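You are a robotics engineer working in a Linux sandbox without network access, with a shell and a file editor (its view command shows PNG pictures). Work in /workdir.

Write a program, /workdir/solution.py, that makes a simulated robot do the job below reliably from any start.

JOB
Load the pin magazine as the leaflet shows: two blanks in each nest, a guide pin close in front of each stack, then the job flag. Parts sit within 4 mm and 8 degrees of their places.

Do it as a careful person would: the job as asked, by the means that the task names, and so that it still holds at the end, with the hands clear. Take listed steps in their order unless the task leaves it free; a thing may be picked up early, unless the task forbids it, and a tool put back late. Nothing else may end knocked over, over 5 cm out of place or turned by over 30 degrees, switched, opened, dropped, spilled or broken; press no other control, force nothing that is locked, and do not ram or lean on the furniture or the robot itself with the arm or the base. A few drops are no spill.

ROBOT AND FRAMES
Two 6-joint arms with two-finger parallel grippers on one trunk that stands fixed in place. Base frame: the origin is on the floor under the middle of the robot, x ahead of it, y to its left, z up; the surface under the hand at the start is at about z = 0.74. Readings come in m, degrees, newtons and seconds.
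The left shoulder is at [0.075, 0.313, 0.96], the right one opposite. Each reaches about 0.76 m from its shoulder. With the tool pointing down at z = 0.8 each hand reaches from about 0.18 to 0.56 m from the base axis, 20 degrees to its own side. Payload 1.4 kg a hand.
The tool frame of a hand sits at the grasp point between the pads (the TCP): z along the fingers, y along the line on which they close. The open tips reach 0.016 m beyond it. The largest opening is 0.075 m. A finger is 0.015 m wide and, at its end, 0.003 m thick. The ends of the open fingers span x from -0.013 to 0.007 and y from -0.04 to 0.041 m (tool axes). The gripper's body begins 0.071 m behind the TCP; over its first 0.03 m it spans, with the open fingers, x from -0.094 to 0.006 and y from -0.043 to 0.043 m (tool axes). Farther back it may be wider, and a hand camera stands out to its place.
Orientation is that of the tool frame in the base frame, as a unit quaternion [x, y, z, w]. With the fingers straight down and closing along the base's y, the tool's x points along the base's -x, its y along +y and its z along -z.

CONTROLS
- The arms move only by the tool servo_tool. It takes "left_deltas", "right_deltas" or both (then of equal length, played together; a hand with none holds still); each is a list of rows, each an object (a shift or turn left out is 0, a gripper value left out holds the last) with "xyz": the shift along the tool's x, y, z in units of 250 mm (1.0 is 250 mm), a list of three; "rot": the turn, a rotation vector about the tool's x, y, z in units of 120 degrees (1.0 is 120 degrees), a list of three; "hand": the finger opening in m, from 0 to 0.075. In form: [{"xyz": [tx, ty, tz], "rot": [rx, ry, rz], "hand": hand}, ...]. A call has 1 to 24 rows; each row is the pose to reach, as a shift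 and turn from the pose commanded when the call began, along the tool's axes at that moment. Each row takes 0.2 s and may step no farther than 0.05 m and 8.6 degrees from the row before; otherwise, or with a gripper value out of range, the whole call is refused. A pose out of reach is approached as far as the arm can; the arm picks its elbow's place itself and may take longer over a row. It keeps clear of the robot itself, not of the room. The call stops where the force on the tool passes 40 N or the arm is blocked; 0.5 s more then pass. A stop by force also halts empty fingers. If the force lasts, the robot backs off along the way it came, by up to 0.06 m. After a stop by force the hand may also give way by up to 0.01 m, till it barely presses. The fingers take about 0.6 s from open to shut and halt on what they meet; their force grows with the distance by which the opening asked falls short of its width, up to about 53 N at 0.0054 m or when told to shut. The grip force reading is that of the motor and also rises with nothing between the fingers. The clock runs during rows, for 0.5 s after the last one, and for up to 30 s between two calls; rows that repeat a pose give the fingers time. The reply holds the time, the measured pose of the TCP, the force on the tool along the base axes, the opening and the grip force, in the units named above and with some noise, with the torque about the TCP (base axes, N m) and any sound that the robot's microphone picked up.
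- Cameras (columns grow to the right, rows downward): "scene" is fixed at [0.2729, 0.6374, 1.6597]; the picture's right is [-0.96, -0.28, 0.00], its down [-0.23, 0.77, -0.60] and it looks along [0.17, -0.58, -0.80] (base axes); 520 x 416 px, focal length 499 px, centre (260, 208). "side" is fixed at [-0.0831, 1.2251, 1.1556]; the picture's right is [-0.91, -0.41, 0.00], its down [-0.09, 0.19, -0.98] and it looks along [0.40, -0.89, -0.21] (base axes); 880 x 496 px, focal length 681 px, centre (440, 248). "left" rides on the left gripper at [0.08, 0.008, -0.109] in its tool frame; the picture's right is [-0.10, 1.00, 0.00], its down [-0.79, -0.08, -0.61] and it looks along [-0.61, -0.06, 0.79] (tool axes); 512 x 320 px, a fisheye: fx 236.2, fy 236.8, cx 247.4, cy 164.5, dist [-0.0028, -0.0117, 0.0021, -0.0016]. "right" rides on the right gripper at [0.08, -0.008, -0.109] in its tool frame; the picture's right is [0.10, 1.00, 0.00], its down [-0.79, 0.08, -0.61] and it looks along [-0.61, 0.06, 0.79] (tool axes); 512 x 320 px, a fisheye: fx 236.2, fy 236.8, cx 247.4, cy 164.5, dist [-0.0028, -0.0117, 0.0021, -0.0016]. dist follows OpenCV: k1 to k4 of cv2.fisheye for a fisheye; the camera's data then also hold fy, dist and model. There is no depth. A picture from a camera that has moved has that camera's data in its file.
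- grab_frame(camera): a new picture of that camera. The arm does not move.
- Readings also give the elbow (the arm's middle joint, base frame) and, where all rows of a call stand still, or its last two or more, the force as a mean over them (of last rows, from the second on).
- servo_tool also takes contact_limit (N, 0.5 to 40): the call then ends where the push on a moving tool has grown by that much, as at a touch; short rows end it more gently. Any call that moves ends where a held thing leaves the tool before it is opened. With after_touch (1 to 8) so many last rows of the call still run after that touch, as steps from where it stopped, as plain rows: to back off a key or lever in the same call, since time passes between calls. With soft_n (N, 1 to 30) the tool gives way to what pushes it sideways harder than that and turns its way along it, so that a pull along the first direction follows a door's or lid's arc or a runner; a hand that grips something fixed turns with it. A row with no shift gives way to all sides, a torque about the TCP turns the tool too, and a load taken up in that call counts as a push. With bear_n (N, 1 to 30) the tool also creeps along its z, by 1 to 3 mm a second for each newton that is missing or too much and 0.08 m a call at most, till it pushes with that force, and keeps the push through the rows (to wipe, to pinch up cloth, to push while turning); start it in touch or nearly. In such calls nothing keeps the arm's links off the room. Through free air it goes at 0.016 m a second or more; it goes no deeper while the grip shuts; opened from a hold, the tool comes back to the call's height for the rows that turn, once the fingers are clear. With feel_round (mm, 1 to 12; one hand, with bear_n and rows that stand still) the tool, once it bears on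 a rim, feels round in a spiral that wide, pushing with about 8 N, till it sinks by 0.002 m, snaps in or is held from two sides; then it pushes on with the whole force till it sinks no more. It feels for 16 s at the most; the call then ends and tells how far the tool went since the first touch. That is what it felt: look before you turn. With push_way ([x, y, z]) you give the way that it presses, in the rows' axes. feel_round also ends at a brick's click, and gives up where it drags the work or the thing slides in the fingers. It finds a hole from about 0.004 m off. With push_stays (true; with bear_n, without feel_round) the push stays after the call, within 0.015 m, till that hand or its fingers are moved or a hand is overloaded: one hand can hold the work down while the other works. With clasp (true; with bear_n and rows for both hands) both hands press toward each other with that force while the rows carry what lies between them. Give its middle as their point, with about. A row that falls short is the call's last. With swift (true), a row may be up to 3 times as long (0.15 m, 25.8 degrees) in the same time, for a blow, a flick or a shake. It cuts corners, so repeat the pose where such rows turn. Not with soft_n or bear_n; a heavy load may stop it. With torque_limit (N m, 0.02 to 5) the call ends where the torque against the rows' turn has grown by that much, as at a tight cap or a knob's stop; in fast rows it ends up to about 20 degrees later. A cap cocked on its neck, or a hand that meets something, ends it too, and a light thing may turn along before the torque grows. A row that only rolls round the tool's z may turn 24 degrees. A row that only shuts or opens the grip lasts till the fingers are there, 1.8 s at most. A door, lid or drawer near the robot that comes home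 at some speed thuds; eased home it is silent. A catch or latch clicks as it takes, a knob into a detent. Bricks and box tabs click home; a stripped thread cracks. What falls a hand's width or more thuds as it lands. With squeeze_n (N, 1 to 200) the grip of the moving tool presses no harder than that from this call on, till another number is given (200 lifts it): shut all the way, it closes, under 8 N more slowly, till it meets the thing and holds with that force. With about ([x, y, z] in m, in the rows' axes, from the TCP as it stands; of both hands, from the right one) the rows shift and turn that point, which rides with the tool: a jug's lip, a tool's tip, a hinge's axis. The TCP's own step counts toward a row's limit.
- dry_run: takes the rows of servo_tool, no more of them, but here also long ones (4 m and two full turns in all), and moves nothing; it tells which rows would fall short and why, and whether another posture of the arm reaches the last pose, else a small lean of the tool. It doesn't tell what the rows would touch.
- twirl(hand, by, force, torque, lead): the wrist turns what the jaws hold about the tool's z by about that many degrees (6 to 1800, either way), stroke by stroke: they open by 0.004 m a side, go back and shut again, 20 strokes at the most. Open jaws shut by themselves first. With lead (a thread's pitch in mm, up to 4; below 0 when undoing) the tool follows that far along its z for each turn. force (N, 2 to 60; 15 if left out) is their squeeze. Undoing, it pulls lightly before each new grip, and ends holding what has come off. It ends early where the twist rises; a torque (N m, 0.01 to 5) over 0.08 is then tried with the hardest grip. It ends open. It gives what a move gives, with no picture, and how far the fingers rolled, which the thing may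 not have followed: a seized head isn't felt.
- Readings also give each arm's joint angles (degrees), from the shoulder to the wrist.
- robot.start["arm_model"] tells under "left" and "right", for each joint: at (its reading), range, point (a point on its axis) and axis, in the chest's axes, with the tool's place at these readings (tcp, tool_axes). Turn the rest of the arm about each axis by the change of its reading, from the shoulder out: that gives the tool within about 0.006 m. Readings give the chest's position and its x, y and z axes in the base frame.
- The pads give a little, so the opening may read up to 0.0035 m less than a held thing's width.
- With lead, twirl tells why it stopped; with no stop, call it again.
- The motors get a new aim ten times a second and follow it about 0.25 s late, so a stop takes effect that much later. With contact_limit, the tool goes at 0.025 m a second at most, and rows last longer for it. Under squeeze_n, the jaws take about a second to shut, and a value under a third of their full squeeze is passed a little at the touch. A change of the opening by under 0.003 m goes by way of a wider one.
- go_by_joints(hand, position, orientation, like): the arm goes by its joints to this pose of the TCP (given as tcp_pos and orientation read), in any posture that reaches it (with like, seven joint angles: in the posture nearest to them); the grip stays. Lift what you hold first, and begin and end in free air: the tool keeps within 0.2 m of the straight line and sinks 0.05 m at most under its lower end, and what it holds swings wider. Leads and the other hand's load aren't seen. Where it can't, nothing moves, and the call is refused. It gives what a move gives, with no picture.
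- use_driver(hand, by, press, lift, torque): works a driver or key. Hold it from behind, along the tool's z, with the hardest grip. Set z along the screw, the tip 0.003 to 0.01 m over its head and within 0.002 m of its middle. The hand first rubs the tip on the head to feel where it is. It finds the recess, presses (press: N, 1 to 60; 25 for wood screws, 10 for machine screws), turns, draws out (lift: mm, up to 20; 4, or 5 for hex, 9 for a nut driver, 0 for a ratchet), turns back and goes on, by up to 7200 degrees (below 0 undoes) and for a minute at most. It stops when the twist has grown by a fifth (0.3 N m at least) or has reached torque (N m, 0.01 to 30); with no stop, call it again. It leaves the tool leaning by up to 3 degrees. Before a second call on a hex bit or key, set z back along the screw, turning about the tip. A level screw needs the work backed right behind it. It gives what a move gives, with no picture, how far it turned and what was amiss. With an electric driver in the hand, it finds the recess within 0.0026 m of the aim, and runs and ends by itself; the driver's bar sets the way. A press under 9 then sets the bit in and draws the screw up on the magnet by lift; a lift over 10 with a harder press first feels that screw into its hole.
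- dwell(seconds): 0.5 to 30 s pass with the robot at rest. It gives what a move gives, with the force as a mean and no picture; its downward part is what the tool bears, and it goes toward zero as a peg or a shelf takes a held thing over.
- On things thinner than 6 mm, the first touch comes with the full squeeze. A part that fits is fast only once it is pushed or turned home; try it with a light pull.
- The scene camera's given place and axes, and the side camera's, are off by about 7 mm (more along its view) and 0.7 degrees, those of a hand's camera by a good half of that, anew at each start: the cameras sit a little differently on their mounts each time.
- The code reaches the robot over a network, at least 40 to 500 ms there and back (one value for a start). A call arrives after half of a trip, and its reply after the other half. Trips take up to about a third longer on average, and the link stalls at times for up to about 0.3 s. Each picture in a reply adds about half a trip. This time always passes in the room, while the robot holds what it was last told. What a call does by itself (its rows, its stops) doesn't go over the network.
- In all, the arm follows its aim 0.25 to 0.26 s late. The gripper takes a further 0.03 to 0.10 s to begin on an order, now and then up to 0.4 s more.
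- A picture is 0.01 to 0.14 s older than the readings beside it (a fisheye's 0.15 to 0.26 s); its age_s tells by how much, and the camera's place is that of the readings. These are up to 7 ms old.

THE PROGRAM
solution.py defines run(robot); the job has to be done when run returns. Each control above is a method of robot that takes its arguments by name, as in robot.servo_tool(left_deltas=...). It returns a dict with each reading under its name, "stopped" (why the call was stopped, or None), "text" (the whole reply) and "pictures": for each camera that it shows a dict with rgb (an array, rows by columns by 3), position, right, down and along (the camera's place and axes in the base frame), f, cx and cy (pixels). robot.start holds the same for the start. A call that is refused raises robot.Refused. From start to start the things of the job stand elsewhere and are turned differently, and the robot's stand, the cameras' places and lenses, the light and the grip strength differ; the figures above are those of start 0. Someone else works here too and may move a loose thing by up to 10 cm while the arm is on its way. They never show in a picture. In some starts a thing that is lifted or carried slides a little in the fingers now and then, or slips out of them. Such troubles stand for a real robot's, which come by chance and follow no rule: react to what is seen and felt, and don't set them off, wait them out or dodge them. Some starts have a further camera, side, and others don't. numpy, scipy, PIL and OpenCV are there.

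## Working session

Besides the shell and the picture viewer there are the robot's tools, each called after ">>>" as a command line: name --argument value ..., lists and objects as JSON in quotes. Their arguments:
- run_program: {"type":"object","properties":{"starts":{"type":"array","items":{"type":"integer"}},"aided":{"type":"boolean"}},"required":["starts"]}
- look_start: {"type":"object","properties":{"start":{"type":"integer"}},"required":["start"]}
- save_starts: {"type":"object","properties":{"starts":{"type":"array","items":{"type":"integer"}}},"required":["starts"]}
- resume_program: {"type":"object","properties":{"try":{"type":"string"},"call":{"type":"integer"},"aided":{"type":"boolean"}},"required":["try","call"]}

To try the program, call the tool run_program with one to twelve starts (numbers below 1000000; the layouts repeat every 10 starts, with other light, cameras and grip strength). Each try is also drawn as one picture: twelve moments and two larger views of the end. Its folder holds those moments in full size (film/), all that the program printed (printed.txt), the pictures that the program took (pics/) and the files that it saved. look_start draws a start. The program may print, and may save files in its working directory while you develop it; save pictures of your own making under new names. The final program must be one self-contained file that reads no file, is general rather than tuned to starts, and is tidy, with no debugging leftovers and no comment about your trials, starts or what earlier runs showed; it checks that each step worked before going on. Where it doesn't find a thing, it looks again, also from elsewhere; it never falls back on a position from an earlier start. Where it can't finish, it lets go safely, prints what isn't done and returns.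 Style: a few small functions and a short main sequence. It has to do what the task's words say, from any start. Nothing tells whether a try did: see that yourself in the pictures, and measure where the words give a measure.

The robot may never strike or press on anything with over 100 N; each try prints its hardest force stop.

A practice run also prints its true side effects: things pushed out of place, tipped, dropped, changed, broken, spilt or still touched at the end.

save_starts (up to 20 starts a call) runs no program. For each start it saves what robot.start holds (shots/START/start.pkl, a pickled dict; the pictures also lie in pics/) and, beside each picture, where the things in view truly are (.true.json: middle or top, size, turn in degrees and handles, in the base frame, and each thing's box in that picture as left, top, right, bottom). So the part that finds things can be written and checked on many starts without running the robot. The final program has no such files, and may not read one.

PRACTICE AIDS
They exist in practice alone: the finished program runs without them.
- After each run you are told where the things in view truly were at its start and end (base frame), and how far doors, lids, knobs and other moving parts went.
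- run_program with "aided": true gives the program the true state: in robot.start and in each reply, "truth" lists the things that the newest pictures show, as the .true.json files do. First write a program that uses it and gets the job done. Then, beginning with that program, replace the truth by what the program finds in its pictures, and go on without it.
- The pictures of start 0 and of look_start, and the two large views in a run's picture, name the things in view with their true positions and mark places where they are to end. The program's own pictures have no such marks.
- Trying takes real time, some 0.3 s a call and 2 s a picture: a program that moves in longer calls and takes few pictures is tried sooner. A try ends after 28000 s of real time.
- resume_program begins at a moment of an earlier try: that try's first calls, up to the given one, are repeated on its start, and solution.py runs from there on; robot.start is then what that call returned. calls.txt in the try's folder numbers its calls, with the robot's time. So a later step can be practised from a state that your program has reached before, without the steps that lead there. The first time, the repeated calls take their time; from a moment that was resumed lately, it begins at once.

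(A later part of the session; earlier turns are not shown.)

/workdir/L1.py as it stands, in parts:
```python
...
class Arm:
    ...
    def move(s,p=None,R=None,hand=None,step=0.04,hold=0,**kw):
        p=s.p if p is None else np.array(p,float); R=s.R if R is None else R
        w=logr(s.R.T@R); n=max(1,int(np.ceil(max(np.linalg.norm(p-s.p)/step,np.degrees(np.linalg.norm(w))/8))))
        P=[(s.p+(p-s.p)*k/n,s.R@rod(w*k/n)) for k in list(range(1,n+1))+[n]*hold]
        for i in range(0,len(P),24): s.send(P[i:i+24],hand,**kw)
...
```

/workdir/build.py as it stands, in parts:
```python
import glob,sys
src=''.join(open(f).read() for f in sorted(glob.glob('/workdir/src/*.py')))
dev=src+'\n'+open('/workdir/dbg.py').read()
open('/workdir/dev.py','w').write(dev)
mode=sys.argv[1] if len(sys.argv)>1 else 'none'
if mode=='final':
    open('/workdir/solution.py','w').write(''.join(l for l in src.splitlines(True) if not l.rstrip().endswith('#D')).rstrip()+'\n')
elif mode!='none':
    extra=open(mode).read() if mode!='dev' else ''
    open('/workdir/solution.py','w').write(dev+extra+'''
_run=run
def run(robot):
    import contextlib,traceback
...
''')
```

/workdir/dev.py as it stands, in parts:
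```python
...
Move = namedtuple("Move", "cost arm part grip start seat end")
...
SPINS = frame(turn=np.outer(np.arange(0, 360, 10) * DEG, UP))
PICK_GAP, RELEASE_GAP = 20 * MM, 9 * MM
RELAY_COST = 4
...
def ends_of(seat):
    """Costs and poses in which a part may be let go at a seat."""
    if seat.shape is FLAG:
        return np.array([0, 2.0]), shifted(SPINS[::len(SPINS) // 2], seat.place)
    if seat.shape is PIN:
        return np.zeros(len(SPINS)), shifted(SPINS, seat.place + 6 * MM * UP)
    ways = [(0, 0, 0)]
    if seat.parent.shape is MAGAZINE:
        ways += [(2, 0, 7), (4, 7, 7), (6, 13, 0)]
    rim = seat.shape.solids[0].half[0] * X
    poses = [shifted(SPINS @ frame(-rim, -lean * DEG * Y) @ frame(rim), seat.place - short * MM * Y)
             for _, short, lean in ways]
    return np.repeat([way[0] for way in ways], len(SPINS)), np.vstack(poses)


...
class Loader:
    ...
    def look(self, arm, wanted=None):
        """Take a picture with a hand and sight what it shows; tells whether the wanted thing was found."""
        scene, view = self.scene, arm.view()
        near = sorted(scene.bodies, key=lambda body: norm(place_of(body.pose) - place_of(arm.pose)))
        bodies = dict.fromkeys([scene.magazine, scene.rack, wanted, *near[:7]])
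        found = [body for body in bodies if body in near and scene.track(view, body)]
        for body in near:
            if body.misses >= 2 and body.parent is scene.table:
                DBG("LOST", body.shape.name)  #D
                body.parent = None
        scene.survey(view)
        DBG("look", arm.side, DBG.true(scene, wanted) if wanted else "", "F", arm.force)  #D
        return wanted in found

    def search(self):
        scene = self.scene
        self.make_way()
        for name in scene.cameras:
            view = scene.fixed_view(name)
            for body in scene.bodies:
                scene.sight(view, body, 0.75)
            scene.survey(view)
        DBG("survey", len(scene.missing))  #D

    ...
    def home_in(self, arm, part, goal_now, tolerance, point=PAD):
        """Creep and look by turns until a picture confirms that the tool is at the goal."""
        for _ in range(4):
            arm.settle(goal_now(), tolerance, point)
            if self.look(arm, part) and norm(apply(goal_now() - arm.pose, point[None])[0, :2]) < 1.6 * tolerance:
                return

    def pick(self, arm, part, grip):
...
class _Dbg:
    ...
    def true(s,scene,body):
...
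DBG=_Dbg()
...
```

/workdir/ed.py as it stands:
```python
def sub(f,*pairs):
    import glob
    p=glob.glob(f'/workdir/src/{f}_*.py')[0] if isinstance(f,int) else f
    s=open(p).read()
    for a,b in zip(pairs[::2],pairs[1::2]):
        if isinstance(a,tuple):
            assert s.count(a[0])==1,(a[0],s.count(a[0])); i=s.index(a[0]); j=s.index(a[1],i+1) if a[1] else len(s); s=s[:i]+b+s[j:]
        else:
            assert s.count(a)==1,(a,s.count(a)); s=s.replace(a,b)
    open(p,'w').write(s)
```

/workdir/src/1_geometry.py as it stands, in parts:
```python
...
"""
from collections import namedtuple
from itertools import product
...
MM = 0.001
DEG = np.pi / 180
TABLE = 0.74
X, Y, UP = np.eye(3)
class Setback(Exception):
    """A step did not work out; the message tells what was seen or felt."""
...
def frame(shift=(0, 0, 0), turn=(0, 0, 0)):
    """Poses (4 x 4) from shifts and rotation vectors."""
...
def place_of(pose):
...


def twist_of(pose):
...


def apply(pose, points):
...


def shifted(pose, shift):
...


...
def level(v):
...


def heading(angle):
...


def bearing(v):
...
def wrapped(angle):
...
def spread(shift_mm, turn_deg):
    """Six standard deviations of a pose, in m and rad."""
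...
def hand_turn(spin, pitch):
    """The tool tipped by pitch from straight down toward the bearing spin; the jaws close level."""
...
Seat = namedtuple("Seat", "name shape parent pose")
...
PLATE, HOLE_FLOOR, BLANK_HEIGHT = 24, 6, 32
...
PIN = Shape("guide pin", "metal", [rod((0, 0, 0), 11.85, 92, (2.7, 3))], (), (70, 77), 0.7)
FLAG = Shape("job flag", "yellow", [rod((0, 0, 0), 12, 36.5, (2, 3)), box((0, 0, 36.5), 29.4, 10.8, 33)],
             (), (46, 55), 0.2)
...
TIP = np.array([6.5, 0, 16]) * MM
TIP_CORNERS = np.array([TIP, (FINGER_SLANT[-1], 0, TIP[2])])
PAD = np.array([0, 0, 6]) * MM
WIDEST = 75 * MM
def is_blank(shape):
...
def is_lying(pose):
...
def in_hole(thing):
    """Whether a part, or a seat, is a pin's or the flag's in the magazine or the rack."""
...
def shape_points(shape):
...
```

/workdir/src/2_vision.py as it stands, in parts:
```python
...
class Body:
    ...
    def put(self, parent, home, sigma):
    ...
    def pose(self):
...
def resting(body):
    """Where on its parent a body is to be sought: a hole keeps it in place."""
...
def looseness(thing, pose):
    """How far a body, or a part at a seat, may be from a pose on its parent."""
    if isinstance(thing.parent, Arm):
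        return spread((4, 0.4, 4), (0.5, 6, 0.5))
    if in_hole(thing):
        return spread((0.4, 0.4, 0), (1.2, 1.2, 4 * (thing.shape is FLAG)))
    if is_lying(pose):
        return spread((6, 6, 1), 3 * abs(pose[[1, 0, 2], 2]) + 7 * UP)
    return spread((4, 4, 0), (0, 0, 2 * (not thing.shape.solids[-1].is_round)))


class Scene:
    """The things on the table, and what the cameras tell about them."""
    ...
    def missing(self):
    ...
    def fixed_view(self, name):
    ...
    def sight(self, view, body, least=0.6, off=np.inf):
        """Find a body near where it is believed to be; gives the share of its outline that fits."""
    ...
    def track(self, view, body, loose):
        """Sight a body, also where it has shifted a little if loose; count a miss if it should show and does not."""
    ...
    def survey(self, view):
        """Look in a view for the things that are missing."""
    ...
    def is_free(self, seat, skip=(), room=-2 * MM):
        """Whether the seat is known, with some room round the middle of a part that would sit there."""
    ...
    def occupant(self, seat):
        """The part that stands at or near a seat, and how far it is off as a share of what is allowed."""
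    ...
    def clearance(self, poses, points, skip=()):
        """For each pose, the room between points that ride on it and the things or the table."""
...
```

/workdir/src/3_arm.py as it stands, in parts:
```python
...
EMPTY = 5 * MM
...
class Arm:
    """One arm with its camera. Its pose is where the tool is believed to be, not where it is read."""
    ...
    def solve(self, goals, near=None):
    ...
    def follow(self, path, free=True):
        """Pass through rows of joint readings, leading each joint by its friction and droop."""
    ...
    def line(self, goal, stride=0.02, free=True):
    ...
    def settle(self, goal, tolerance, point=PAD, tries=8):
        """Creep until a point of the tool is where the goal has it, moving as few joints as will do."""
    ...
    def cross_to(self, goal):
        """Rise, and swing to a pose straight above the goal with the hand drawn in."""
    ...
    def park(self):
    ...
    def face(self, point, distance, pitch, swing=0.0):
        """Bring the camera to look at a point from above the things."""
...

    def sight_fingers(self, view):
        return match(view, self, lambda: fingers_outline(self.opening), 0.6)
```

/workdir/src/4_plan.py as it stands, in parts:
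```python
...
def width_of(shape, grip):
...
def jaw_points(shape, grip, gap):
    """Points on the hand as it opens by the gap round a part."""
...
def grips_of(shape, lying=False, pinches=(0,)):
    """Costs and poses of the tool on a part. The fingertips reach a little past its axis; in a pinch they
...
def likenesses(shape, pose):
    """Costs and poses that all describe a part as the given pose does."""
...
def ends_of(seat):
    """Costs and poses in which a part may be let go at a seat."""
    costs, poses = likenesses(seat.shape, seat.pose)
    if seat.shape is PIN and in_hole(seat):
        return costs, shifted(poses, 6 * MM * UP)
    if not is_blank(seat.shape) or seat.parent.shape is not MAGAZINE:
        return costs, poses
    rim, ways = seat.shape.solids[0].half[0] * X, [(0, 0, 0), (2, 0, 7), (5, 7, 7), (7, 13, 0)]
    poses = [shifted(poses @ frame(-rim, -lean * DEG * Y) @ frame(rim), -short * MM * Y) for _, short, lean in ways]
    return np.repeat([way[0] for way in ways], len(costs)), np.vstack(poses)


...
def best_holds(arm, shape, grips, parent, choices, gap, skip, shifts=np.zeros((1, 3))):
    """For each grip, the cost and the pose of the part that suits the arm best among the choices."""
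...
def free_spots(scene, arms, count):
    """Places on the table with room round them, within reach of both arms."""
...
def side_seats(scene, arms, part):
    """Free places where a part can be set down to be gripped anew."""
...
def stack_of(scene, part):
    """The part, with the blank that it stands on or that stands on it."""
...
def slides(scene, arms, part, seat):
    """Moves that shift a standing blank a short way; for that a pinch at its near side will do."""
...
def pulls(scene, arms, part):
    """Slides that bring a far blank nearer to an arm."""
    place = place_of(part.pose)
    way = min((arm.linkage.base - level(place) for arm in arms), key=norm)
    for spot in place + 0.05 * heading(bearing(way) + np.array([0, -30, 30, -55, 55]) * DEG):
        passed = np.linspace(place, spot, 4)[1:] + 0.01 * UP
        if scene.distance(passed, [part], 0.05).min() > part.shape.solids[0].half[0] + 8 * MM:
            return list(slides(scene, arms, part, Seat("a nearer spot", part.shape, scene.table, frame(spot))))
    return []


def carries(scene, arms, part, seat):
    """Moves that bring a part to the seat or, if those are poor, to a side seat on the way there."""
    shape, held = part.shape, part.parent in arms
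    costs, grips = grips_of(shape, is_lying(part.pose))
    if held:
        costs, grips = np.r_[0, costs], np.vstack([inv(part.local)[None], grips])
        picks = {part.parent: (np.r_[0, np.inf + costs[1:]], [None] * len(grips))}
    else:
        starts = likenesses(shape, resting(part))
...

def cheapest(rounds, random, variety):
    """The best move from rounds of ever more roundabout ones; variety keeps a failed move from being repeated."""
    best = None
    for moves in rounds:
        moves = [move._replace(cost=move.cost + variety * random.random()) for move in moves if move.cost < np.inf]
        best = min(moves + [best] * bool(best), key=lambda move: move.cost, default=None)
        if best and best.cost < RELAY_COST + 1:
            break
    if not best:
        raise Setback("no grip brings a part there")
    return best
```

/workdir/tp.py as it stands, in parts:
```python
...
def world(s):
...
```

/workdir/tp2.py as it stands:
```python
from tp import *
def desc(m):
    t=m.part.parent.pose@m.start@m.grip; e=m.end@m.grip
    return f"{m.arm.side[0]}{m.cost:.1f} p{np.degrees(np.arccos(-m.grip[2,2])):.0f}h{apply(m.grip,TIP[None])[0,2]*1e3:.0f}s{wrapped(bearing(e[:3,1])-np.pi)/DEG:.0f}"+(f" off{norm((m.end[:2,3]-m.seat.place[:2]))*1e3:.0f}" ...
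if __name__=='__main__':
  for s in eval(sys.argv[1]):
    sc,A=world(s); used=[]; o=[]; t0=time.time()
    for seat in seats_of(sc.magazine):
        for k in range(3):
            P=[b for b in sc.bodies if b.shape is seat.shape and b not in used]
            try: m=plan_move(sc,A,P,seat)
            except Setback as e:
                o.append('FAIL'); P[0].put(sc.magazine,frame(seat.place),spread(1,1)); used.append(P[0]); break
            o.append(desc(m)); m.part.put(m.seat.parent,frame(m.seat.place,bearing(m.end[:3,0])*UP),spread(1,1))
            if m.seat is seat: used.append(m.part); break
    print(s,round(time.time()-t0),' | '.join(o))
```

```bash
cd /workdir && export OMP_NUM_THREADS=1 OPENBLAS_NUM_THREADS=1 && python - <<'E'
from ed import sub
sub(2,'''        return spread((6, 6, 1), 3 * abs(pose[[1, 0, 2], 2]) + 7 * UP)
''','''        return spread((5, 5, 0), (0, 0, 5))
''')
sub(4,'''    if seat.shape is PIN and in_hole(seat):
''','''    if seat.shape is FLAG:
        return np.array([0, 3.0 * RELAY_COST]), seat.pose @ SPINS[::len(SPINS) // 2]
    if in_hole(seat):
''',
'''            return list(slides(scene, arms, part, Seat("a nearer spot", part.shape, scene.table, frame(spot))))
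''','''            moves = slides(scene, arms, part, Seat("a nearer spot", part.shape, scene.table, frame(spot)))
            return [move._replace(cost=move.cost + 10 * RELAY_COST) for move in moves]
''',
('def carries(','def cheapest'),'''def carries(scene, arms, parts, seat):
    """Rounds of moves for like parts: to the seat if there is one, to a side seat, and nearer to an arm."""
    shape, lying, held = parts[0].shape, is_lying(parts[0].pose), parts[0].parent in arms
    costs, grips = grips_of(shape, lying)
    if held:
        costs, grips = np.r_[0, costs], np.vstack([inv(parts[0].local)[None], grips])
        picks = {(parts[0].parent, parts[0]): (np.r_[0, np.inf + costs[1:]], [None] * len(grips))}
    else:
        picks = {(arm, part): best_holds(arm, shape, grips, part.parent, likenesses(shape, resting(part)),
                                         PICK_GAP, [part]) for arm, part in product(arms, parts)}

    def ends(goal, gap):
        skip = parts if len(parts) == 1 else []
        return {arm: best_holds(arm, shape, grips, goal.parent, ends_of(goal), gap, skip) for arm in arms}

    def moves(goal, goal_ends, extra):
        return [Move(cost, arm, part, grip, start, goal, end) for (arm, part), (pick, starts) in picks.items()
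                for cost, grip, start, end in zip(costs + pick + goal_ends[arm][0] + extra, grips, starts,
                                                  goal_ends[arm][1])]

    final = ends(seat, RELEASE_GAP) if seat else dict.fromkeys(arms, (0, None))
    yield moves(seat, final, 0) if seat else []
    found = []
    for side_seat in side_seats(scene, arms, parts[0]):
        between = ends(side_seat, PICK_GAP)
        # From a lying seat it is enough that the part can be stood up.
        enough = np.where(is_lying(side_seat.pose) & (grips[:, 2, 2] < -0.3), 3 * RELAY_COST, np.inf)
        onward = min((costs + between[arm][0] + np.minimum(final[arm][0], enough)).min() for arm in arms)
        found += moves(side_seat, between, RELAY_COST + onward)
    yield [move for move in found if scene.is_free(move.seat, [move.part])]
    far = [part for part in parts if min(picks.get((arm, part), [0])[0].min() for arm in arms) > RELAY_COST] if not held else []
    yield [move for part in far if is_blank(shape) and not lying for move in pulls(scene, arms, part)]


''',
'''    far = [part for part in parts if min(picks.get((arm, part), [0])[0].min() for arm in arms) > RELAY_COST] if not held else []
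    yield [move for part in far if is_blank(shape) and not lying for move in pulls(scene, arms, part)]
''','''    if is_blank(shape) and not lying:
        near = [part for (_, part), (pick, _) in picks.items() if pick.min() < 1]
        yield [move for part in parts if part not in near for move in pulls(scene, arms, part)]
''')
E
cat > src/5_job.py <<'E'

# ---------------------------------------------------------------- the job

TRIES = 9
# Views of the magazine: how far along it, from what distance, at what pitch and swing of the hand.
BEARINGS = ((0, 0.34, 15, 0), (0, 0.3, 40, 0), (0.08, 0.26, 25, 35), (-0.08, 0.26, 25, -35))
# Views of the table: the bearing from the left arm's base, the distance from it and the pitch of the hand.
SWEEP = ((-25, 0.5, 15), (10, 0.5, 15), (-5, 0.64, 30), (-50, 0.42, 5), (40, 0.42, 5), (-5, 0.36, 0))


class Loader:
    def __init__(self, robot):
        self.scene = Scene(robot)
        self.arms = [Arm(self.scene, side) for side in ("left", "right")]
        self.troubles = (Setback, robot.Refused)
        self.tries = Counter()

    @property
    def held(self):
        return [arm.held for arm in self.arms if arm.held]

    def attempt(self, step, *arguments):
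        try:
            step(*arguments)
        except self.troubles as trouble:
            DBG("SETBACK", step.__name__, trouble)  #D
            print(f"Setback: {trouble}.")
            return False
        return True

    def make_way(self, arm=None):
        for other in self.arms:
            if other is not arm:
                other.park()

    def look(self, arm, *wanted):
        """Take a picture with a hand and sight what it shows; tells whether the wanted things were found."""
        scene, view = self.scene, arm.view()
        near = sorted(scene.bodies, key=lambda body: norm(place_of(body.pose) - place_of(arm.pose)))
        wanted = [body for body in wanted if body.shape]
        loose = [body for body in near if body in wanted or body.parent is scene.table]
        found = [body for body in dict.fromkeys([scene.magazine, scene.rack, *wanted, *near[:7]])
                 if body in near and scene.track(view, body, body in loose)]
        lost = [body for body in loose if body.misses >= 2 and body not in self.held]
        for body in lost + [scene.rack for body in lost if body.parent is scene.rack]:
            DBG("LOST", body.shape.name)  #D
            body.parent = None
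        gone = [body.shape.name for body in wanted if body not in scene.bodies]
        scene.survey(view)
        if gone:
            raise Setback(f"the {gone[0]} is not where it was")
        DBG("look", arm.side, DBG.true(scene, wanted[0]) if wanted else "", "F", arm.force)  #D
        if any(body.misses == 1 and scene.track(arm.view(), body, True) + body.misses == 2 for body in wanted):
            return self.look(arm, *wanted)
        return all(body in found for body in wanted)

    def look_at(self, arm, point, distance, pitch, swing=0):
        self.make_way(arm)
        arm.face(point, distance, pitch * DEG, swing * DEG)
        self.look(arm)

    def search(self):
        """Look for missing things with the fixed cameras, and then with the hands."""
        scene = self.scene
        self.make_way()
        for name in scene.cameras:
            view = scene.fixed_view(name)
            for body in scene.bodies:
                scene.sight(view, body, 0.75)
            scene.survey(view)
        DBG("survey", len(scene.missing))  #D
        for views, arm in product((SWEEP[:2], SWEEP[2:]), self.arms):
            for angle, distance, pitch in views:
                if scene.missing:
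                    base = arm.linkage.base
                    point = base + distance * heading(np.sign(base[1]) * angle * DEG) + TABLE * UP
                    self.attempt(self.look_at, arm, point, 0.32, pitch)

    def get_bearings(self):
        """Find the things, and learn the errors of each arm from several views of the magazine."""
        magazine = self.scene.magazine
        for arm, (along, distance, pitch, swing) in product(self.arms, BEARINGS):
            if not magazine.parent:
                self.search()
            if not magazine.parent:
                raise Setback("the magazine is nowhere to be seen")
            self.attempt(self.look_at, arm, place_of(magazine.pose @ frame((along, 0, 0.03))), distance, pitch, swing)
            if not swing:
                arm.sight_fingers(arm.view())

    def home_in(self, arm, wanted, goal_now, tolerance, point=PAD):
        """Creep and look by turns until a picture confirms that the tool is at the goal."""
        for _ in range(4):
            arm.settle(goal_now(), tolerance, point)
            seen = self.look(arm, *wanted)
            off = norm(apply(goal_now() - arm.pose, point[None])[0, :2])
            if seen and off < 1.6 * tolerance:
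                return
        if off > 3 * tolerance:
            raise Setback(f"the {arm.side} hand stays {off / MM:.0f} mm off its goal")

    def check_room(self, move, tool, gap):
        points, skip = jaw_points(move.part.shape, move.grip, gap), stack_of(self.scene, move.part)
        if self.scene.clearance(tool, points, skip) < -2 * MM:
            raise Setback("something is in the hand's way")

    def grasp(self, move):
        arm, part, grip = move.arm, move.part, move.grip
        part.put(part.parent, move.start, 0.6 * looseness(part, move.start))
        width, gap = width_of(part.shape, grip), RELEASE_GAP if move.slides else PICK_GAP
        top = apply(part.pose, shape_points(part.shape))[:, 2].max()
        over = (top - apply(part.pose @ grip, TIP_CORNERS)[:, 2].min() + 14 * MM) * UP
        arm.cross_to(part.pose @ grip)
        arm.grip(width + gap)
        self.look(arm, part)
        arm.line(shifted(part.pose @ grip, over))
        if not self.look(arm, part) and part.parent is self.scene.table:
            part.parent = None
            raise Setback(f"the {part.shape.name} does not show clearly")
        self.check_room(move, part.pose @ grip, gap)
        arm.settle(shifted(part.pose @ grip, over), gap / 7)
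        arm.line(part.pose @ grip, 0.01)
        self.home_in(arm, [part], lambda: part.pose @ grip, 1.2 * MM)
        arm.grip(0)
        DBG("closed", arm.opening, arm.force)  #D
        if not 0.8 * width - 2 * MM < arm.opening < width + 2 * MM:
            shut = arm.opening
            arm.grip(width + gap)
            raise Setback(f"the fingers shut to {shut / MM:.0f} mm on a {part.shape.name}")
        play = twist_of(inv(arm.pose) @ part.pose @ grip) * [1, 0, 1, 0, 1, 0]
        part.put(arm, frame(play[:3], play[3:]) @ inv(grip), spread((1.2, 0.5, 1.2), (0.4, 0.8, 0.4)))
        arm.load = part.shape.weight

    def place(self, move):
        arm, part, seat = move.arm, move.part, move.seat

        def tool(front, lift, aside=0):
            return seat.parent.pose @ shifted(move.end, np.array([aside, -front, lift]) * MM) @ inv(part.local)

        wanted, hole = [part, seat.parent], in_hole(seat)
        stand_off, front, hover = (8, 0.3, PLATE + 5 - move.end[2, 3] / MM) if hole else (20, 1.5, 3)
        if move.slides:
            arm.line(tool(front, hover), 0.005, free=False)
        else:
            arm.line(shifted(arm.pose, 35 * MM * UP), 0.007)
            arm.cross_to(tool(stand_off, hover))
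            self.look(arm, *wanted)
            if not self.scene.is_free(seat):
                raise Setback("something is in the part's way")
            arm.line(tool(stand_off, hover + 8), 0.015)
            self.look(arm, *wanted)
            arm.line(tool(stand_off / 4, hover + 2), 0.008)
        self.home_in(arm, wanted, lambda: tool(front, hover), (0.8 if hole else 1) * MM, place_of(part.local))
        if hole:
            self.insert(move, tool)
        else:
            arm.line(tool(-2, 1), 0.002, free=False)
            arm.load = 0
            arm.line(tool(-2, -1), 0.002, free=False)

    def insert(self, move, tool):
        """Lower a pin or the flag into its hole, stirring it if it catches on the rim."""
        arm, part = move.arm, move.part
        arm.line(tool(0.3, 0), 0.003, free=False)
        for radius in (1, 2, 3, None):
            self.look(arm, part, move.seat.parent)
            short = (inv(move.seat.parent.pose) @ part.pose - move.end)[2, 3]
            DBG("short", round(short * 1e3, 1))  #D
            if short < 5 * MM:
                return
            if radius:
                ring = radius * heading(np.arange(0, 361, 45) * DEG)
                arm.follow(arm.solve(np.array([tool(y, 0, x) for x, y, _ in ring] + [tool(0, 0)]), arm.angles), False)
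        raise Setback(f"the {part.shape.name} does not go into its hole")

    def let_go(self, move):
        arm, part, seat = move.arm, move.part, move.seat
        stands = is_blank(part.shape) and not is_lying(seat.pose)
        rest = shifted(seat.pose, stands * level(place_of(inv(seat.parent.pose) @ part.pose - seat.pose)))
        width = width_of(part.shape, inv(part.local))
        part.put(seat.parent, rest, 0.6 * looseness(seat, rest) + in_hole(seat) * spread(2.5 * UP, 0))
        arm.grip(width + RELEASE_GAP)
        arm.load = 0
        arm.line(shifted(arm.pose, 0.04 * UP - 4 * MM * seat.parent.pose[:3, 1]), 0.008)
        self.look(arm, part)

    def carry(self, move):
        DBG("MOVE", move.seat.name, move.arm.side, round(move.cost, 1), "slide" * move.slides, "pitch", round(np.degrees(np.arccos(-move.grip[2, 2]))), "spin", round(wrapped(bearing(move.end[:3, 1]) - np.pi) / DEG), "tip", apply(move.grip, TIP[None])[0] * 1e3, "off", place_of(move.end - move.seat.pose) * 1e3)  #D
        self.make_way(move.arm)
        if not move.arm.held:
            self.grasp(move)
        self.place(move)
        self.let_go(move)

    def moves_for(self, seat):
        scene, arms, held = self.scene, self.arms, self.held
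        there = scene.occupant(seat)[0] if seat else None
        if held:
            return carries(scene, arms, held, seat if seat and held[0].shape is seat.shape and not there else None)
        if there:
            rounds = carries(scene, arms, [there], seat)
            return [slides(scene, arms, there, seat)] if is_blank(seat.shape) else rounds
        seated = [scene.occupant(other)[0] for other in scene.seats]
        spare = [body for body in scene.bodies if body.shape is seat.shape and body not in seated]
        astray = [body for body in spare if is_lying(body.pose)
                  or body.parent is not scene.rack and body.pose[2, 3] > TABLE + 3 * MM]
        if not spare or not scene.magazine.parent:
            raise Setback(f"the {scene.missing[0].shape.name} is not to be seen" if scene.missing else "no part is left")
        return carries(scene, arms, astray[:1] or spare, seat)

    def work_on(self, seat):
        """Make one move toward filling a seat; without a seat, put aside what is held."""
        variety = 0.5 * max(self.tries[seat.name] - 3, 0) if seat else 2
        self.carry(cheapest(self.moves_for(seat), self.scene.belief.random, variety))

    def recover(self):
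        """After a setback, feel what is still held and look for what is missing."""
        for part in self.held:
            arm = part.parent
            if not self.attempt(arm.grip, 0) and arm.opening < EMPTY:
                part.parent, arm.load = None, 0
        if self.scene.missing:
            self.search()

    def open_seats(self, current=None):
        """The seats whose part is not in place; the current one is judged more strictly at first."""
        return [seat for seat in self.scene.seats if self.scene.occupant(seat)[1]
                > (min(0.4 + 0.1 * self.tries[seat.name], 0.9) if seat is current else 0.9)]

    def inspect(self):
        """Look over the loaded magazine with both hands; gives the seats that are not filled after all."""
        scene = self.scene
        parts = [body for body in scene.bodies if body.shape.tip_heights]
        for body in parts:
            body.misses = 0
        for arm in self.arms:
            self.make_way(arm)
            arm.face(place_of(scene.magazine.pose) + 0.05 * UP, 0.28, 25 * DEG)
            view = arm.view()
            for body in scene.bodies:
                scene.track(view, body, False)
            DBG("inspect", [body.misses for body in parts])  #D
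        for body in parts:
            DBG("final", body.shape.name, DBG.true(scene, body))  #D
            if body.misses == len(self.arms):
                body.parent = None

    def load(self):
        seat = None
        while seats := self.open_seats(seat):
            seat = seats[0]
            self.tries[seat.name] += 1
            if self.tries[seat.name] > TRIES:
                return
            if not self.attempt(self.work_on, seat):
                self.attempt(self.recover)
            if not self.open_seats(seat):
                self.attempt(self.inspect)

    def finish(self):
        """Put down what is held, clear the hands away and report."""
        for _ in range(2):
            if self.held and not self.attempt(self.work_on, None):
                self.attempt(self.recover)
        for part, spot in zip(self.held, free_spots(self.scene, self.arms, 1)):
            self.attempt(part.parent.lay_down, spot)
        self.attempt(self.make_way)
        left = [seat.name for seat in self.open_seats()]
        print(f"Not done: {', '.join(left)}." if left else "The magazine is loaded.")


def run(robot):
    loader = Loader(robot)
    if loader.attempt(loader.get_bearings):
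        loader.load()
    loader.finish()
E
python - <<'E'
from ed import sub
sub(3,'''    def sight_fingers(self''','''    def lay_down(self, spot):
        """Lower what is held onto the table as it sits in the fingers, and let go."""
        part, turn = self.held, hand_turn(bearing(spot - self.linkage.base), 25 * DEG)
        points = apply(turn, np.vstack([TIP_CORNERS, apply(part.local, shape_points(part.shape))]))
        goal = shifted(turn, spot - points[points[:, 2].argmin()])
        self.cross_to(goal)
        self.line(goal, 0.01, free=False)
        part.parent, self.load = None, 0
        self.grip(WIDEST)

    def sight_fingers(self''')
sub(1,'from collections import namedtuple','from collections import Counter, namedtuple')
sub(5,('        scene, view = self.scene, arm.view()\n','    def look_at('),'''        scene, view = self.scene, arm.view()
        near = sorted(scene.bodies, key=lambda body: norm(place_of(body.pose) - place_of(arm.pose)))
        wanted = [body for body in wanted if body.shape]
        misses = [body.misses for body in wanted]
        loose = [body for body in near if body in wanted or body.parent is scene.table]
        found = [body for body in dict.fromkeys([scene.magazine, scene.rack, *wanted, *near[:7]])
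                 if body in near and scene.track(view, body, body in loose)]
        lost = [body for body in loose if body.misses >= 2 and body not in self.held]
        for body in lost + [scene.rack for body in lost if body.parent is scene.rack]:
            DBG("LOST", body.shape.name)  #D
            body.parent = None
        gone = [body.shape.name for body in wanted if body not in scene.bodies]
        scene.survey(view)
        if gone:
            raise Setback(f"the {gone[0]} is not where it was")
        DBG("look", arm.side, DBG.true(scene, wanted[0]) if wanted else "", "F", arm.force)  #D
        if any((before, body.misses) == (0, 1) for before, body in zip(misses, wanted)):
            return self.look(arm, *wanted)
        return all(body in found for body in wanted)

''')
open('tp2.py','w').write('''from tp import *
def desc(m):
    e=m.end@m.grip; tc=apply(m.grip,TIP_CORNERS); off=norm((m.end-m.seat.pose)[:2,3])
    return f"{m.arm.side[0]}{m.cost:.1f} p{np.degrees(np.arccos(-m.grip[2,2])):.0f}h{tc[:,2].min()*1e3:.0f}s{wrapped(bearing(e[:3,1])-np.pi)/DEG:.0f}"+(f" off{off*1e3:.0f}" if off>1e-4 else '')+('' if m.seat.name.startswith('the') else f' {m.seat.name}{m.seat.pose[:2,3].round(2)}')+(' FLIP' if m.part.shape is FLAG and m.end[0,0]<0 else '')+(f' SLIDE{tc[:,0].max()*1e3:.0f}' if m.slides else '')+' LY'*is_lying(m.seat.pose).item()
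def loader(s):
    L=Loader.__new__(Loader); L.scene,L.arms=world(s); L.tries=Counter(); return L
def fill(L,seat,o):
    for k in range(4):
        try: m=cheapest(L.moves_for(seat),L.scene.belief.random,0)
        except Setback as e:
            o.append('FAIL'); return False
        o.append(desc(m)); off=level(place_of(m.end-m.seat.pose))*(is_blank(seat.shape) and not is_lying(m.seat.pose))
        m.part.put(m.seat.parent,shifted(m.seat.pose,off),spread(1,1))
        if L.scene.occupant(seat)[1]<.5: return True
if __name__=='__main__':
  for s in eval(sys.argv[1]):
    L=loader(s); o=[]; t0=time.time()
    for seat in L.scene.seats:
        if not fill(L,seat,o): break
    print(s,round(time.time()-t0),' | '.join(o),flush=True)
''')
E
python build.py; (python ts.py 'range(60)' scene > /tmp/ts.txt 2>&1 &); python tp2.py 'range(10)'; sleep 60; cut -c1-150 /tmp/ts.txt
```

```text
0 18 l0.1 p35h12s0 | r0.0 p35h12s0 | r0.9 p45h12s0 | r0.9 p45h12s0 | r0.2 p45h12s0 | r0.0 p35h12s0 | r0.9 p45h12s0 | l0.9 p45h12s0 | l1.1 p35h77s0 | l1.2 p35h77s0 | l1.1 p35h77s0 | l1.1 p35h77s0 | l0.1 p35h46s0
1 16 r0.0 p35h12s0 | r0.0 p35h12s0 | r0.9 p45h12s0 | r0.9 p45h12s0 | r0.0 p35h12s0 | r0.2 p45h12s0 | r0.9 p45h12s0 | r0.9 p45h12s0 | l1.1 p35h77s0 | r1.8 p59h77s0 | l1.1 p35h77s0 | l1.4 p45h77s-20 | l0.1 p35h46s0
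2 20 r3.4 p52h12s30 off0 | r0.8 p35h12s10 | r1.5 p0h12s-180 | r1.6 p0h12s-180 | r3.7 p52h12s30 off0 | r0.8 p35h12s10 | r1.8 p0h12s-180 | r3.4 p35h12s0 | l1.1 p35h77s0 | l1.1 p35h77s0 | l1.1 p35h77s0 | l1.1 p35h77s0 | l0.1 p35h46s0
3 15 r0.0 p35h12s0 | r4.6 p59h20s-30 off0 | r0.9 p45h12s0 | r3.2 p52h12s-10 off0 | r0.0 p35h12s0 | r4.5 p59h20s-30 off0 | r0.9 p45h12s0 | r3.2 p52h12s-10 off0 | l1.6 p35h77s-180 | l2.6 p56h77s-150 | l1.5 p35h77s-20 | l1.7 p35h77s-30 | l1.4 p12h46s0
4 19 r0.0 p35h12s0 | r0.1 p35h12s0 | r0.9 p45h12s0 | r0.9 p45h12s0 | r0.2 p45h12s0 | r46.9 p59h20s-97 a nearer spot[ 0.75 -0.37] SLIDE-6 | r0.4 p52h12s0 | r0.9 p45h12s0 | r1.1 p52h12s0 | l1.2 p35h77s0 | r1.2 p45h77s0 | l1.1 p35h77s0 | r1.4 p52h77s0 | l0.3 p45h46s0
5 12 r0.0 p35h12s0 | r0.4 p52h12s0 | r0.9 p45h12s0 | r0.9 p45h12s0 | r0.0 p35h12s0 | r0.6 p52h12s0 | r0.9 p45h12s0 | r0.9 p45h12s0 | l1.4 p35h77s0 | l4.5 p61h77s-140 | l1.3 p35h77s0 | l1.5 p45h77s-20 | l0.3 p24h46s-90
6 13 l0.0 p35h12s0 | r0.1 p35h12s0 | l0.9 p45h12s0 | r0.9 p45h12s0 | r1.4 p56h12s20 | r0.2 p45h12s0 | r1.0 p45h12s0 | r0.9 p45h12s0 | l1.1 p35h77s0 | l1.1 p35h77s0 | l1.1 p35h77s0 | l1.1 p35h77s0 | l0.0 p35h46s0
7 28 r0.1 p35h12s0 | l4.5 p56h12s-180 | r1.1 p45h12s0 | r4.5 p59h20s-10 off0 | r0.1 p35h12s0 | r10.2 p45h12s-60 a free spot[ 0.4 -0.1] | l6.0 p45h12s-40 off7 | l3.7 p45h12s-40 SLIDE-0 | r1.1 p52h12s0 | r4.5 p59h20s-10 off0 | l1.5 p35h77s-180 | l1.8 p45h77s-170 | l1.5 p35h77s-180 | l1.5 p35h77s-180 | l3.0 p0h46s0
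8 20 l0.2 p45h12s0 | r0.5 p35h12s0 | l2.6 p56h12s0 | r1.5 p45h12s0 | r4.4 p56h12s30 off0 | r0.5 p35h12s10 | r5.0 p45h12s10 | r1.5 p45h12s0 | l1.2 p35h77s10 | l1.1 p35h77s0 | l1.1 p35h77s0 | l1.1 p35h77s0 | l0.0 p35h46s0
9 16 l0.2 p45h12s0 | r0.1 p35h12s0 | r1.0 p45h12s0 | r0.9 p45h12s0 | r1.9 p56h12s20 | r0.4 p52h12s0 | r1.2 p52h12s0 | r0.9 p45h12s0 | l1.1 p35h77s0 | l1.1 p35h77s0 | l1.1 p35h77s0 | l1.1 p35h77s0 | l0.0 p35h46s0
/workdir/dev.py:568: RuntimeWarning: invalid value encountered in divide
  scores.append(cv2.filter2D(filled, -1, inside / inside.sum()) * cv2.filter2D(free, -1, ring / ring.sum()))
0 15 ['ra', 'la', 'sm', 'la', 'sm', 'la', 'sm', 'la', 'sm'] [] ma!0.51 ma0.87 ma!0.23 ma!0.57
1 15 ['ra', 'la', 'sm', 'la', 'sm', 'la', 'sm', 'la', 'sm'] [] ma!0.45 ma0.95 ma!0.35 ma!0.51
      see ma!0.27/0.9/420 ma!0.19/0.5/394 ma!0.33/1.9/444 ma!0.60/2.3/441 ra0.97/0.5/67 la!0.27/0.1/37 sm0.93/0.9/30
[2] FOUND small blank 2.74 
      see la!0.46/0.7/37 sm0.97/1.5/30
[2] FOUND small blank 2.72 
      see la!0.51/1.0/37 sm1.00/0.9/30
[2] FOUND small blank 2.7 
      see la!0.41/0.5/37 sm0.97/1.0/30
[2] FOUND small blank 2.69 
      see la!0.30/0.2/37 la0.97/1.9/37
[2] FOUND large blank 2.67 
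      see la0.95/1.7/37
[2] FOUND large blank 2.61 
      see la!0.35/0.2/37 la0.92/1.3/37
[2] FOUND large blank 2.61 
2 15 ['ma', 'la'] [] 
3 15 ['ra', 'la', 'sm', 'la', 'sm', 'la', 'sm', 'la', 'sm'] [] ma!0.37 ma0.91 ma!0.25 ma!0.33
4 15 ['ra', 'la', 'sm', 'la', 'sm', 'la', 'sm', 'la', 'sm'] [] ma!0.46 ma0.84 ma!0.29 ma!0.40
5 15 ['ra', 'la', 'sm', 'la', 'sm', 'la', 'sm', 'la', 'sm'] [] ma!0.52 ma0.86 ma!0.34 ma!0.57
6 15 ['ra', 'la', 'sm', 'la', 'sm', 'la', 'sm', 'la', 'sm'] [] ma!0.42 ma0.85 ma!0.25 ma!0.19
7 15 ['ra', 'la', 'sm', 'la', 'sm', 'la', 'sm', 'la', 'sm'] [] ma0.95 ma!0.40 ma!0.42 ma!0.26
8 15 ['ra', 'la', 'sm', 'la', 'sm', 'la', 'sm', 'la', 'sm'] [] ma!0.24 ma0.88 ma!0.23 ma!0.28
9 15 ['ra', 'la', 'sm', 'la', 'sm', 'la', 'sm', 'la', 'sm'] [] ma!0.28 ma0.87 ma!0.25 ma!0.28
10 15 ['ra', 'la', 'sm', 'la', 'sm', 'la', 'sm', 'la', 'sm'] [] ma!0.10 ma!0.09 ma!0.28 ma0.74
11 15 ['ra', 'la', 'sm', 'la', 'sm', 'la', 'sm', 'la', 'sm'] [] ma!0.44 ma0.95 ma!0.34 ma!0.49
12 15 ['ra', 'la', 'sm', 'la', 'sm', 'la', 'sm', 'la', 'sm'] [] ma!0.36 ma0.83 ma!0.27 ma!0.40
13 15 ['ra', 'la', 'sm', 'la', 'sm', 'la', 'sm', 'la', 'sm'] [] ma!0.39 ma0.96 ma!0.34 ma!0.40
14 15 ['ra', 'la', 'sm', 'la', 'sm', 'la', 'sm', 'la', 'sm'] [] ma!0.44 ma0.88 ma!0.28 ma!0.60
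      see ma!0.27/1.9/331 ma!0.17/1.0/380 ma!0.34/1.8/406 ma!0.39/2.6/444 ra0.80/0.4/64 la!0.41/0.7/37 sm0.97/0.8/30
[15] FOUND small blank 2.84 
      see la!0.32/0.5/37 sm!0.72/0.7/29 la!0.41/0.8/37 sm0.97/0.8/29
[15] FOUND small blank 2.8 
      see la0.92/1.9/37
[15] FOUND large blank 2.71 
      see la0.86/1.5/37
[15] FOUND large blank 2.71 
      see la!0.51/1.9/37 sm!0.34/1.1/29 la0.81/1.2/37
[15] FOUND large blank 2.7 
      see la0.89/1.2/37
[15] FOUND large blank 2.69 
15 15 ['ma', 'sm', 'sm'] [] 
16 15 ['ra', 'la', 'sm', 'la', 'sm', 'la', 'sm', 'la', 'sm'] [] ma!0.40 ma0.99 ma!0.30 ma!0.54
17 15 ['ra', 'la', 'sm', 'la', 'sm', 'la', 'sm', 'la', 'sm'] [] ma0.96 ma!0.38 ma!0.14 ma!0.17
18 15 ['ra', 'la', 'sm', 'la', 'sm', 'la', 'sm', 'la', 'sm'] [] ma!0.35 ma0.94 ma!0.26 ma!0.64
19 15 ['ra', 'la', 'sm', 'la', 'sm', 'la', 'sm', 'la', 'sm'] [] ma!0.32 ma0.98 ma!0.26 ma!0.46
20 15 ['ra', 'la', 'sm', 'la', 'sm', 'la', 'sm', 'la', 'sm'] [] ma!0.42 ma0.99 ma!0.29 ma!0.53
21 15 ['ra', 'la', 'sm', 'la', 'sm', 'la', 'sm', 'la', 'sm'] [] ma!0.40 ma0.92 ma!0.25 ma!0.28
      see ma!0.33/0.5/443 ma!0.68/1.4/434 ma!0.17/0.8/365 ma!0.09/0.6/393 ra1.00/1.0/63 la!0.43/0.9/37 sm0.93/0.8/29
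[22] FOUND small blank 2.77 
      see la!0.51/1.0/37 sm0.97/1.4/29
[22] FOUND small blank 2.76 
      see la!0.43/0.7/37 sm0.93/1.1/29
[22] FOUND small blank 2.75 
      see la!0.38/0.7/37 sm0.86/0.9/29
[22] FOUND small blank 2.75 
      see la0.89/2.1/37
[22] FOUND large blank 2.68 
      see la0.81/1.8/37
[22] FOUND large blank 2.67 
      see la0.89/1.4/37
[22] FOUND large blank 2.66 
22 15 ['ma', 'la'] [] 
23 15 ['ra', 'la', 'sm', 'la', 'sm', 'la', 'sm', 'la', 'sm'] [] ma!0.40 ma0.96 ma!0.32 ma!0.28
24 15 ['ra', 'la', 'sm', 'la', 'sm', 'la', 'sm', 'la', 'sm'] [] ma!0.34 ma0.88 ma!0.30 ma!0.45
      see ma!0.45/1.8/431 ma!0.56/1.7/453 ma!0.22/0.6/441 ma!0.27/1.1/446 ra0.87/0.8/68 la!0.46/1.2/37 sm0.87/0.8/30
[25] FOUND small blank 2.72 
      see la!0.41/0.8/37 sm0.90/0.3/30
[25] FOUND small blank 2.69 
      see la!0.38/0.8/37 sm0.90/0.3/30
[25] FOUND small blank 2.68 
      see la!0.41/0.9/37 sm0.97/0.2/30
[25] FOUND small blank 2.67 
      see la!0.30/0.6/37 la!0.30/0.8/37 la0.86/2.6/37
[25] FOUND large blank 2.59 
      see la0.92/2.0/38
[25] FOUND large blank 2.57 
      see la0.89/1.7/38
[25] FOUND large blank 2.57 
25 15 ['ma', 'la'] [] 
      see ma!0.33/0.5/458 ma!0.44/1.4/430 ma!0.25/0.6/397 ma!0.39/0.7/395 ra0.91/0.7/70 la!0.41/0.2/37 sm0.90/0.9/30
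[26] FOUND small blank 2.68 
      see la!0.62/2.0/37 sm!0.57/0.2/30 la!0.38/1.0/37 sm0.90/1.2/30
[26] FOUND small blank 2.67 
      see la!0.51/1.3/37 sm0.90/1.0/30
[26] FOUND small blank 2.67 
      see la!0.43/0.9/37 sm0.90/0.7/30
[26] FOUND small blank 2.67 
26 15 ['ma', 'la', 'la', 'la', 'la'] [] 
27 15 ['ra', 'la', 'sm', 'la', 'sm', 'la', 'sm', 'la', 'sm'] [] ma0.94 ma!0.49 ma!0.63 ma!0.38
28 15 ['ra', 'la', 'sm', 'la', 'sm', 'la', 'sm', 'la', 'sm'] [] ma!0.42 ma0.81 ma!0.37 ma!0.43
29 15 ['ra', 'la', 'sm', 'la', 'sm', 'la', 'sm', 'la', 'sm'] [] ma!0.55 ma0.92 ma!0.34 ma!0.66
30 14 ['ra', 'la', 'sm', 'la', 'sm', 'la', 'sm', 'la', 'sm'] [] ma!0.49 ma0.88 ma!0.29 ma!0.45
31 15 ['ra', 'la', 'sm', 'la', 'sm', 'la', 'sm', 'la', 'sm'] [] ma!0.49 ma0.87 ma!0.36 ma!0.43
      see ma!0.25/0.4/392 ma!0.25/0.8/373 ma!0.22/0.7/443 ma!0.18/0.7/443 ra1.00/0.4/68 la!0.49/0.6/37 sm1.00/0.8/30
[32] FOUND small blank 2.76 
      see la!0.46/0.7/37 sm0.97/1.5/30
[32] FOUND small blank 2.75 
      see la!0.51/1.4/37 sm0.93/0.8/30
[32] FOUND small blank 2.73 
      see la!0.51/1.0/37 sm1.00/0.6/30
[32] FOUND small blank 2.72 
      see la!0.41/1.4/37 la1.00/1.8/37
[32] FOUND large blank 2.66 
      see la1.00/1.9/37
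[32] FOUND large blank 2.64 
      see la0.97/1.2/37
[32] FOUND large blank 2.62 
32 15 ['ma', 'la'] [] 
33 15 ['ra', 'la', 'sm', 'la', 'sm', 'la', 'sm', 'la', 'sm'] [] ma!0.38 ma0.94 ma!0.25 ma!0.38
34 15 ['ra', 'la', 'sm', 'la', 'sm', 'la', 'sm', 'la', 'sm'] [] ma!0.53 ma0.89 ma!0.28 ma!0.47
35 15 ['ra', 'la', 'sm', 'la', 'sm', 'la', 'sm', 'la', 'sm'] [] ma!0.56 ma0.78 ma!0.45 ma!0.45
36 15 ['ra', 'la', 'sm', 'la', 'sm', 'la', 'sm', 'la', 'sm'] [] ma!0.44 ma0.87 ma!0.29 ma!0.38
37 15 ['ra', 'la', 'sm', 'la', 'sm', 'la', 'sm', 'la', 'sm'] [] ma0.99 ma!0.38 ma!0.30 ma!0.24
38 15 ['ra', 'la', 'sm', 'la', 'sm', 'la', 'sm', 'la', 'sm'] [] ma!0.41 ma0.98 ma!0.26 ma!0.45
      see ma!0.32/0.3/434 ma!0.41/0.8/458 ma!0.21/0.3/420 ma!0.28/0.9/424 ra1.00/0.7/71 la!0.32/0.3/37 sm0.97/0.9/30
[39] FOUND small blank 2.71 
      see la!0.41/0.8/37 sm0.97/1.1/30
[39] FOUND small blank 2.7 
      see la!0.51/1.0/37 sm0.97/0.7/30
[39] FOUND small blank 2.69 
      see la!0.51/0.6/37 sm0.93/1.5/30
[39] FOUND small blank 2.67 
      see la0.97/2.4/37
[39] FOUND large blank 2.66 
      see la0.89/2.0/37
[39] FOUND large blank 2.62 
      see la!0.30/1.2/37 la0.97/1.5/37
[39] FOUND large blank 2.59 
39 15 ['ma', 'la'] [] 
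40 15 ['ra', 'la', 'sm', 'la', 'sm', 'la', 'sm', 'la', 'sm'] [] ma!0.52 ma0.86 ma!0.28 ma!0.42
41 15 ['ra', 'la', 'sm', 'la', 'sm', 'la', 'sm', 'la', 'sm'] [] ma!0.39 ma0.88 ma!0.23 ma!0.20
      see ma!0.18/0.6/455 ma!0.20/0.6/437 ma!0.21/0.7/429 ma!0.25/1.5/421 ra0.94/0.4/68 la!0.35/0.2/37 sm0.90/0.9/29
[42] FOUND small blank 2.72 
      see la!0.51/1.0/37 sm0.90/0.5/29
[42] FOUND small blank 2.72 
      see la!0.43/0.6/37 sm0.90/1.2/30
[42] FOUND small blank 2.71 
      see la!0.32/0.4/37 sm!0.73/1.4/30 la0.95/2.6/37
[42] FOUND large blank 2.69 
      see la!0.57/1.2/37 sm0.97/0.9/30
[42] FOUND small blank 2.68 
      see la!0.32/0.4/37 la0.95/2.4/37
[42] FOUND large blank 2.59 
42 15 ['ma', 'la', 'la'] [] 
43 15 ['ra', 'la', 'sm', 'la', 'sm', 'la', 'sm', 'la', 'sm'] [] ma!0.40 ma0.92 ma!0.27 ma!0.40
      see ma!0.41/0.9/410 ma!0.58/1.9/390 ma!0.29/0.2/404 ma!0.36/0.4/380 ra1.00/0.5/66 la!0.54/1.1/37 sm0.93/0.5/30
[44] FOUND small blank 2.79 
      see la!0.62/1.4/37 sm1.00/0.9/30
[44] FOUND small blank 2.78 
      see la!0.59/1.3/37 sm0.93/0.6/30
[44] FOUND small blank 2.78 
      see la!0.51/1.3/37 sm0.87/0.5/30
[44] FOUND small blank 2.77 
      see la!0.59/1.4/37 la!0.73/2.3/37 la0.89/1.7/37
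[44] FOUND large blank 2.66 
      see la0.92/1.1/37
[44] FOUND large blank 2.65 
44 15 ['ma', 'la', 'la'] [] 
      see ma!0.24/1.1/421 ma!0.27/1.0/438 ma!0.15/0.7/452 ma!0.07/0.4/436 ra0.99/0.4/69 la!0.51/1.1/37 sm0.80/0.6/30
[45] FOUND small blank 2.85 
      see la!0.57/1.1/37 sm0.97/0.4/30
[45] FOUND small blank 2.82 
      see la!0.51/1.1/37 sm0.93/0.2/29
[45] FOUND small blank 2.82 
      see la!0.59/1.7/37 sm0.90/1.0/29
[45] FOUND small blank 2.82 
      see la0.95/1.8/37
[45] FOUND large blank 2.72 
      see la0.92/1.8/37
[45] FOUND large blank 2.71 
      see la0.89/1.4/37
[45] FOUND large blank 2.7 
      see la0.97/1.1/37
[45] FOUND large blank 2.69 
45 15 ['ma'] [] 
46 15 ['ra', 'la', 'sm', 'la', 'sm', 'la', 'sm', 'la', 'sm'] [] ma!0.37 ma0.85 ma!0.27 ma!0.59
47 15 ['ra', 'la', 'sm', 'la', 'sm', 'la', 'sm', 'la', 'sm'] [] ma0.93 ma!0.38 ma!0.30 ma!0.33
48 15 ['ra', 'la', 'sm', 'la', 'sm', 'la', 'sm', 'la', 'sm'] [] ma!0.37 ma0.94 ma!0.23 ma!0.29
49 15 ['ra', 'la', 'sm', 'la', 'sm', 'la', 'sm', 'la', 'sm'] [] ma!0.43 ma0.95 ma!0.27 ma!0.41
50 15 ['ra', 'la', 'sm', 'la', 'sm', 'la', 'sm', 'la', 'sm'] [] ma!0.46 ma0.89 ma!0.34 ma!0.49
51 15 ['ra', 'la', 'sm', 'la', 'sm', 'la', 'sm', 'la', 'sm'] [] ma!0.36 ma0.91 ma!0.26 ma!0.40
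      see ma!0.24/0.8/440 ma!0.40/1.0/450 ma!0.31/0.8/285 ma!0.28/0.5/325 ra0.98/0.3/64 la!0.38/0.6/37 sm0.97/1.2/29
[52] FOUND small blank 2.71 
      see la!0.30/0.9/37 sm0.86/1.6/29
[52] FOUND small blank 2.7 
      see la!0.38/1.1/37 sm0.97/1.1/29
[52] FOUND small blank 2.69 
      see la!0.22/0.6/37 sm0.97/1.3/29
[52] FOUND small blank 2.66 
      see la!0.27/0.6/37 la!0.43/2.1/37 la0.92/2.4/37
[52] FOUND large blank 2.61 
      see la0.86/2.7/37
[52] FOUND large blank 2.61 
      see la0.92/2.3/37
[52] FOUND large blank 2.6 
52 15 ['ma', 'la'] [] 
53 15 ['ra', 'la', 'sm', 'la', 'sm', 'la', 'sm', 'la', 'sm'] [] ma!0.46 ma0.94 ma!0.33 ma!0.33
54 15 ['ra', 'la', 'sm', 'la', 'sm', 'la', 'sm', 'la', 'sm'] [] ma!0.47 ma0.92 ma!0.39 ma!0.24
55 15 ['ra', 'la', 'sm', 'la', 'sm', 'la', 'sm', 'la', 'sm'] [] ma!0.51 ma0.93 ma!0.29 ma!0.53
      see ma!0.25/0.7/432 ma!0.36/1.0/414 ma!0.22/0.7/434 ma!0.26/0.4/458 ra0.78/0.4/72 la!0.59/1.2/37 sm!0.73/0.6/30 la!0.38/1.2/37 sm0.77/0.8/30
[56] FOUND small blank 2.68 
      see la!0.46/0.9/37 sm!0.73/0.2/30 la!0.49/0.8/37 sm0.87/0.3/30
[56] FOUND small blank 2.67 
      see la!0.62/1.7/37 sm!0.67/0.9/30 la!0.24/0.2/37 sm!0.28/0.6/29 la!0.46/1.1/37 sm!0.67/1.4/30 la0.76/1.2/37
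[56] FOUND large blank 2.6 
56 15 ['ma', 'la', 'la', 'sm', 'la', 'sm'] [] 
57 15 ['ra', 'la', 'sm', 'la', 'sm', 'la', 'sm', 'la', 'sm'] [] ma0.81 ma!0.38 ma!0.42 ma!0.26
58 15 ['ra', 'la', 'sm', 'la', 'sm', 'la', 'sm', 'la', 'sm'] [] ma!0.39 ma0.94 ma!0.34 ma!0.41
59 15 ['ra', 'la', 'sm', 'la', 'sm', 'la', 'sm', 'la', 'sm'] [] ma!0.42 ma0.97 ma!0.31 ma0.75
```

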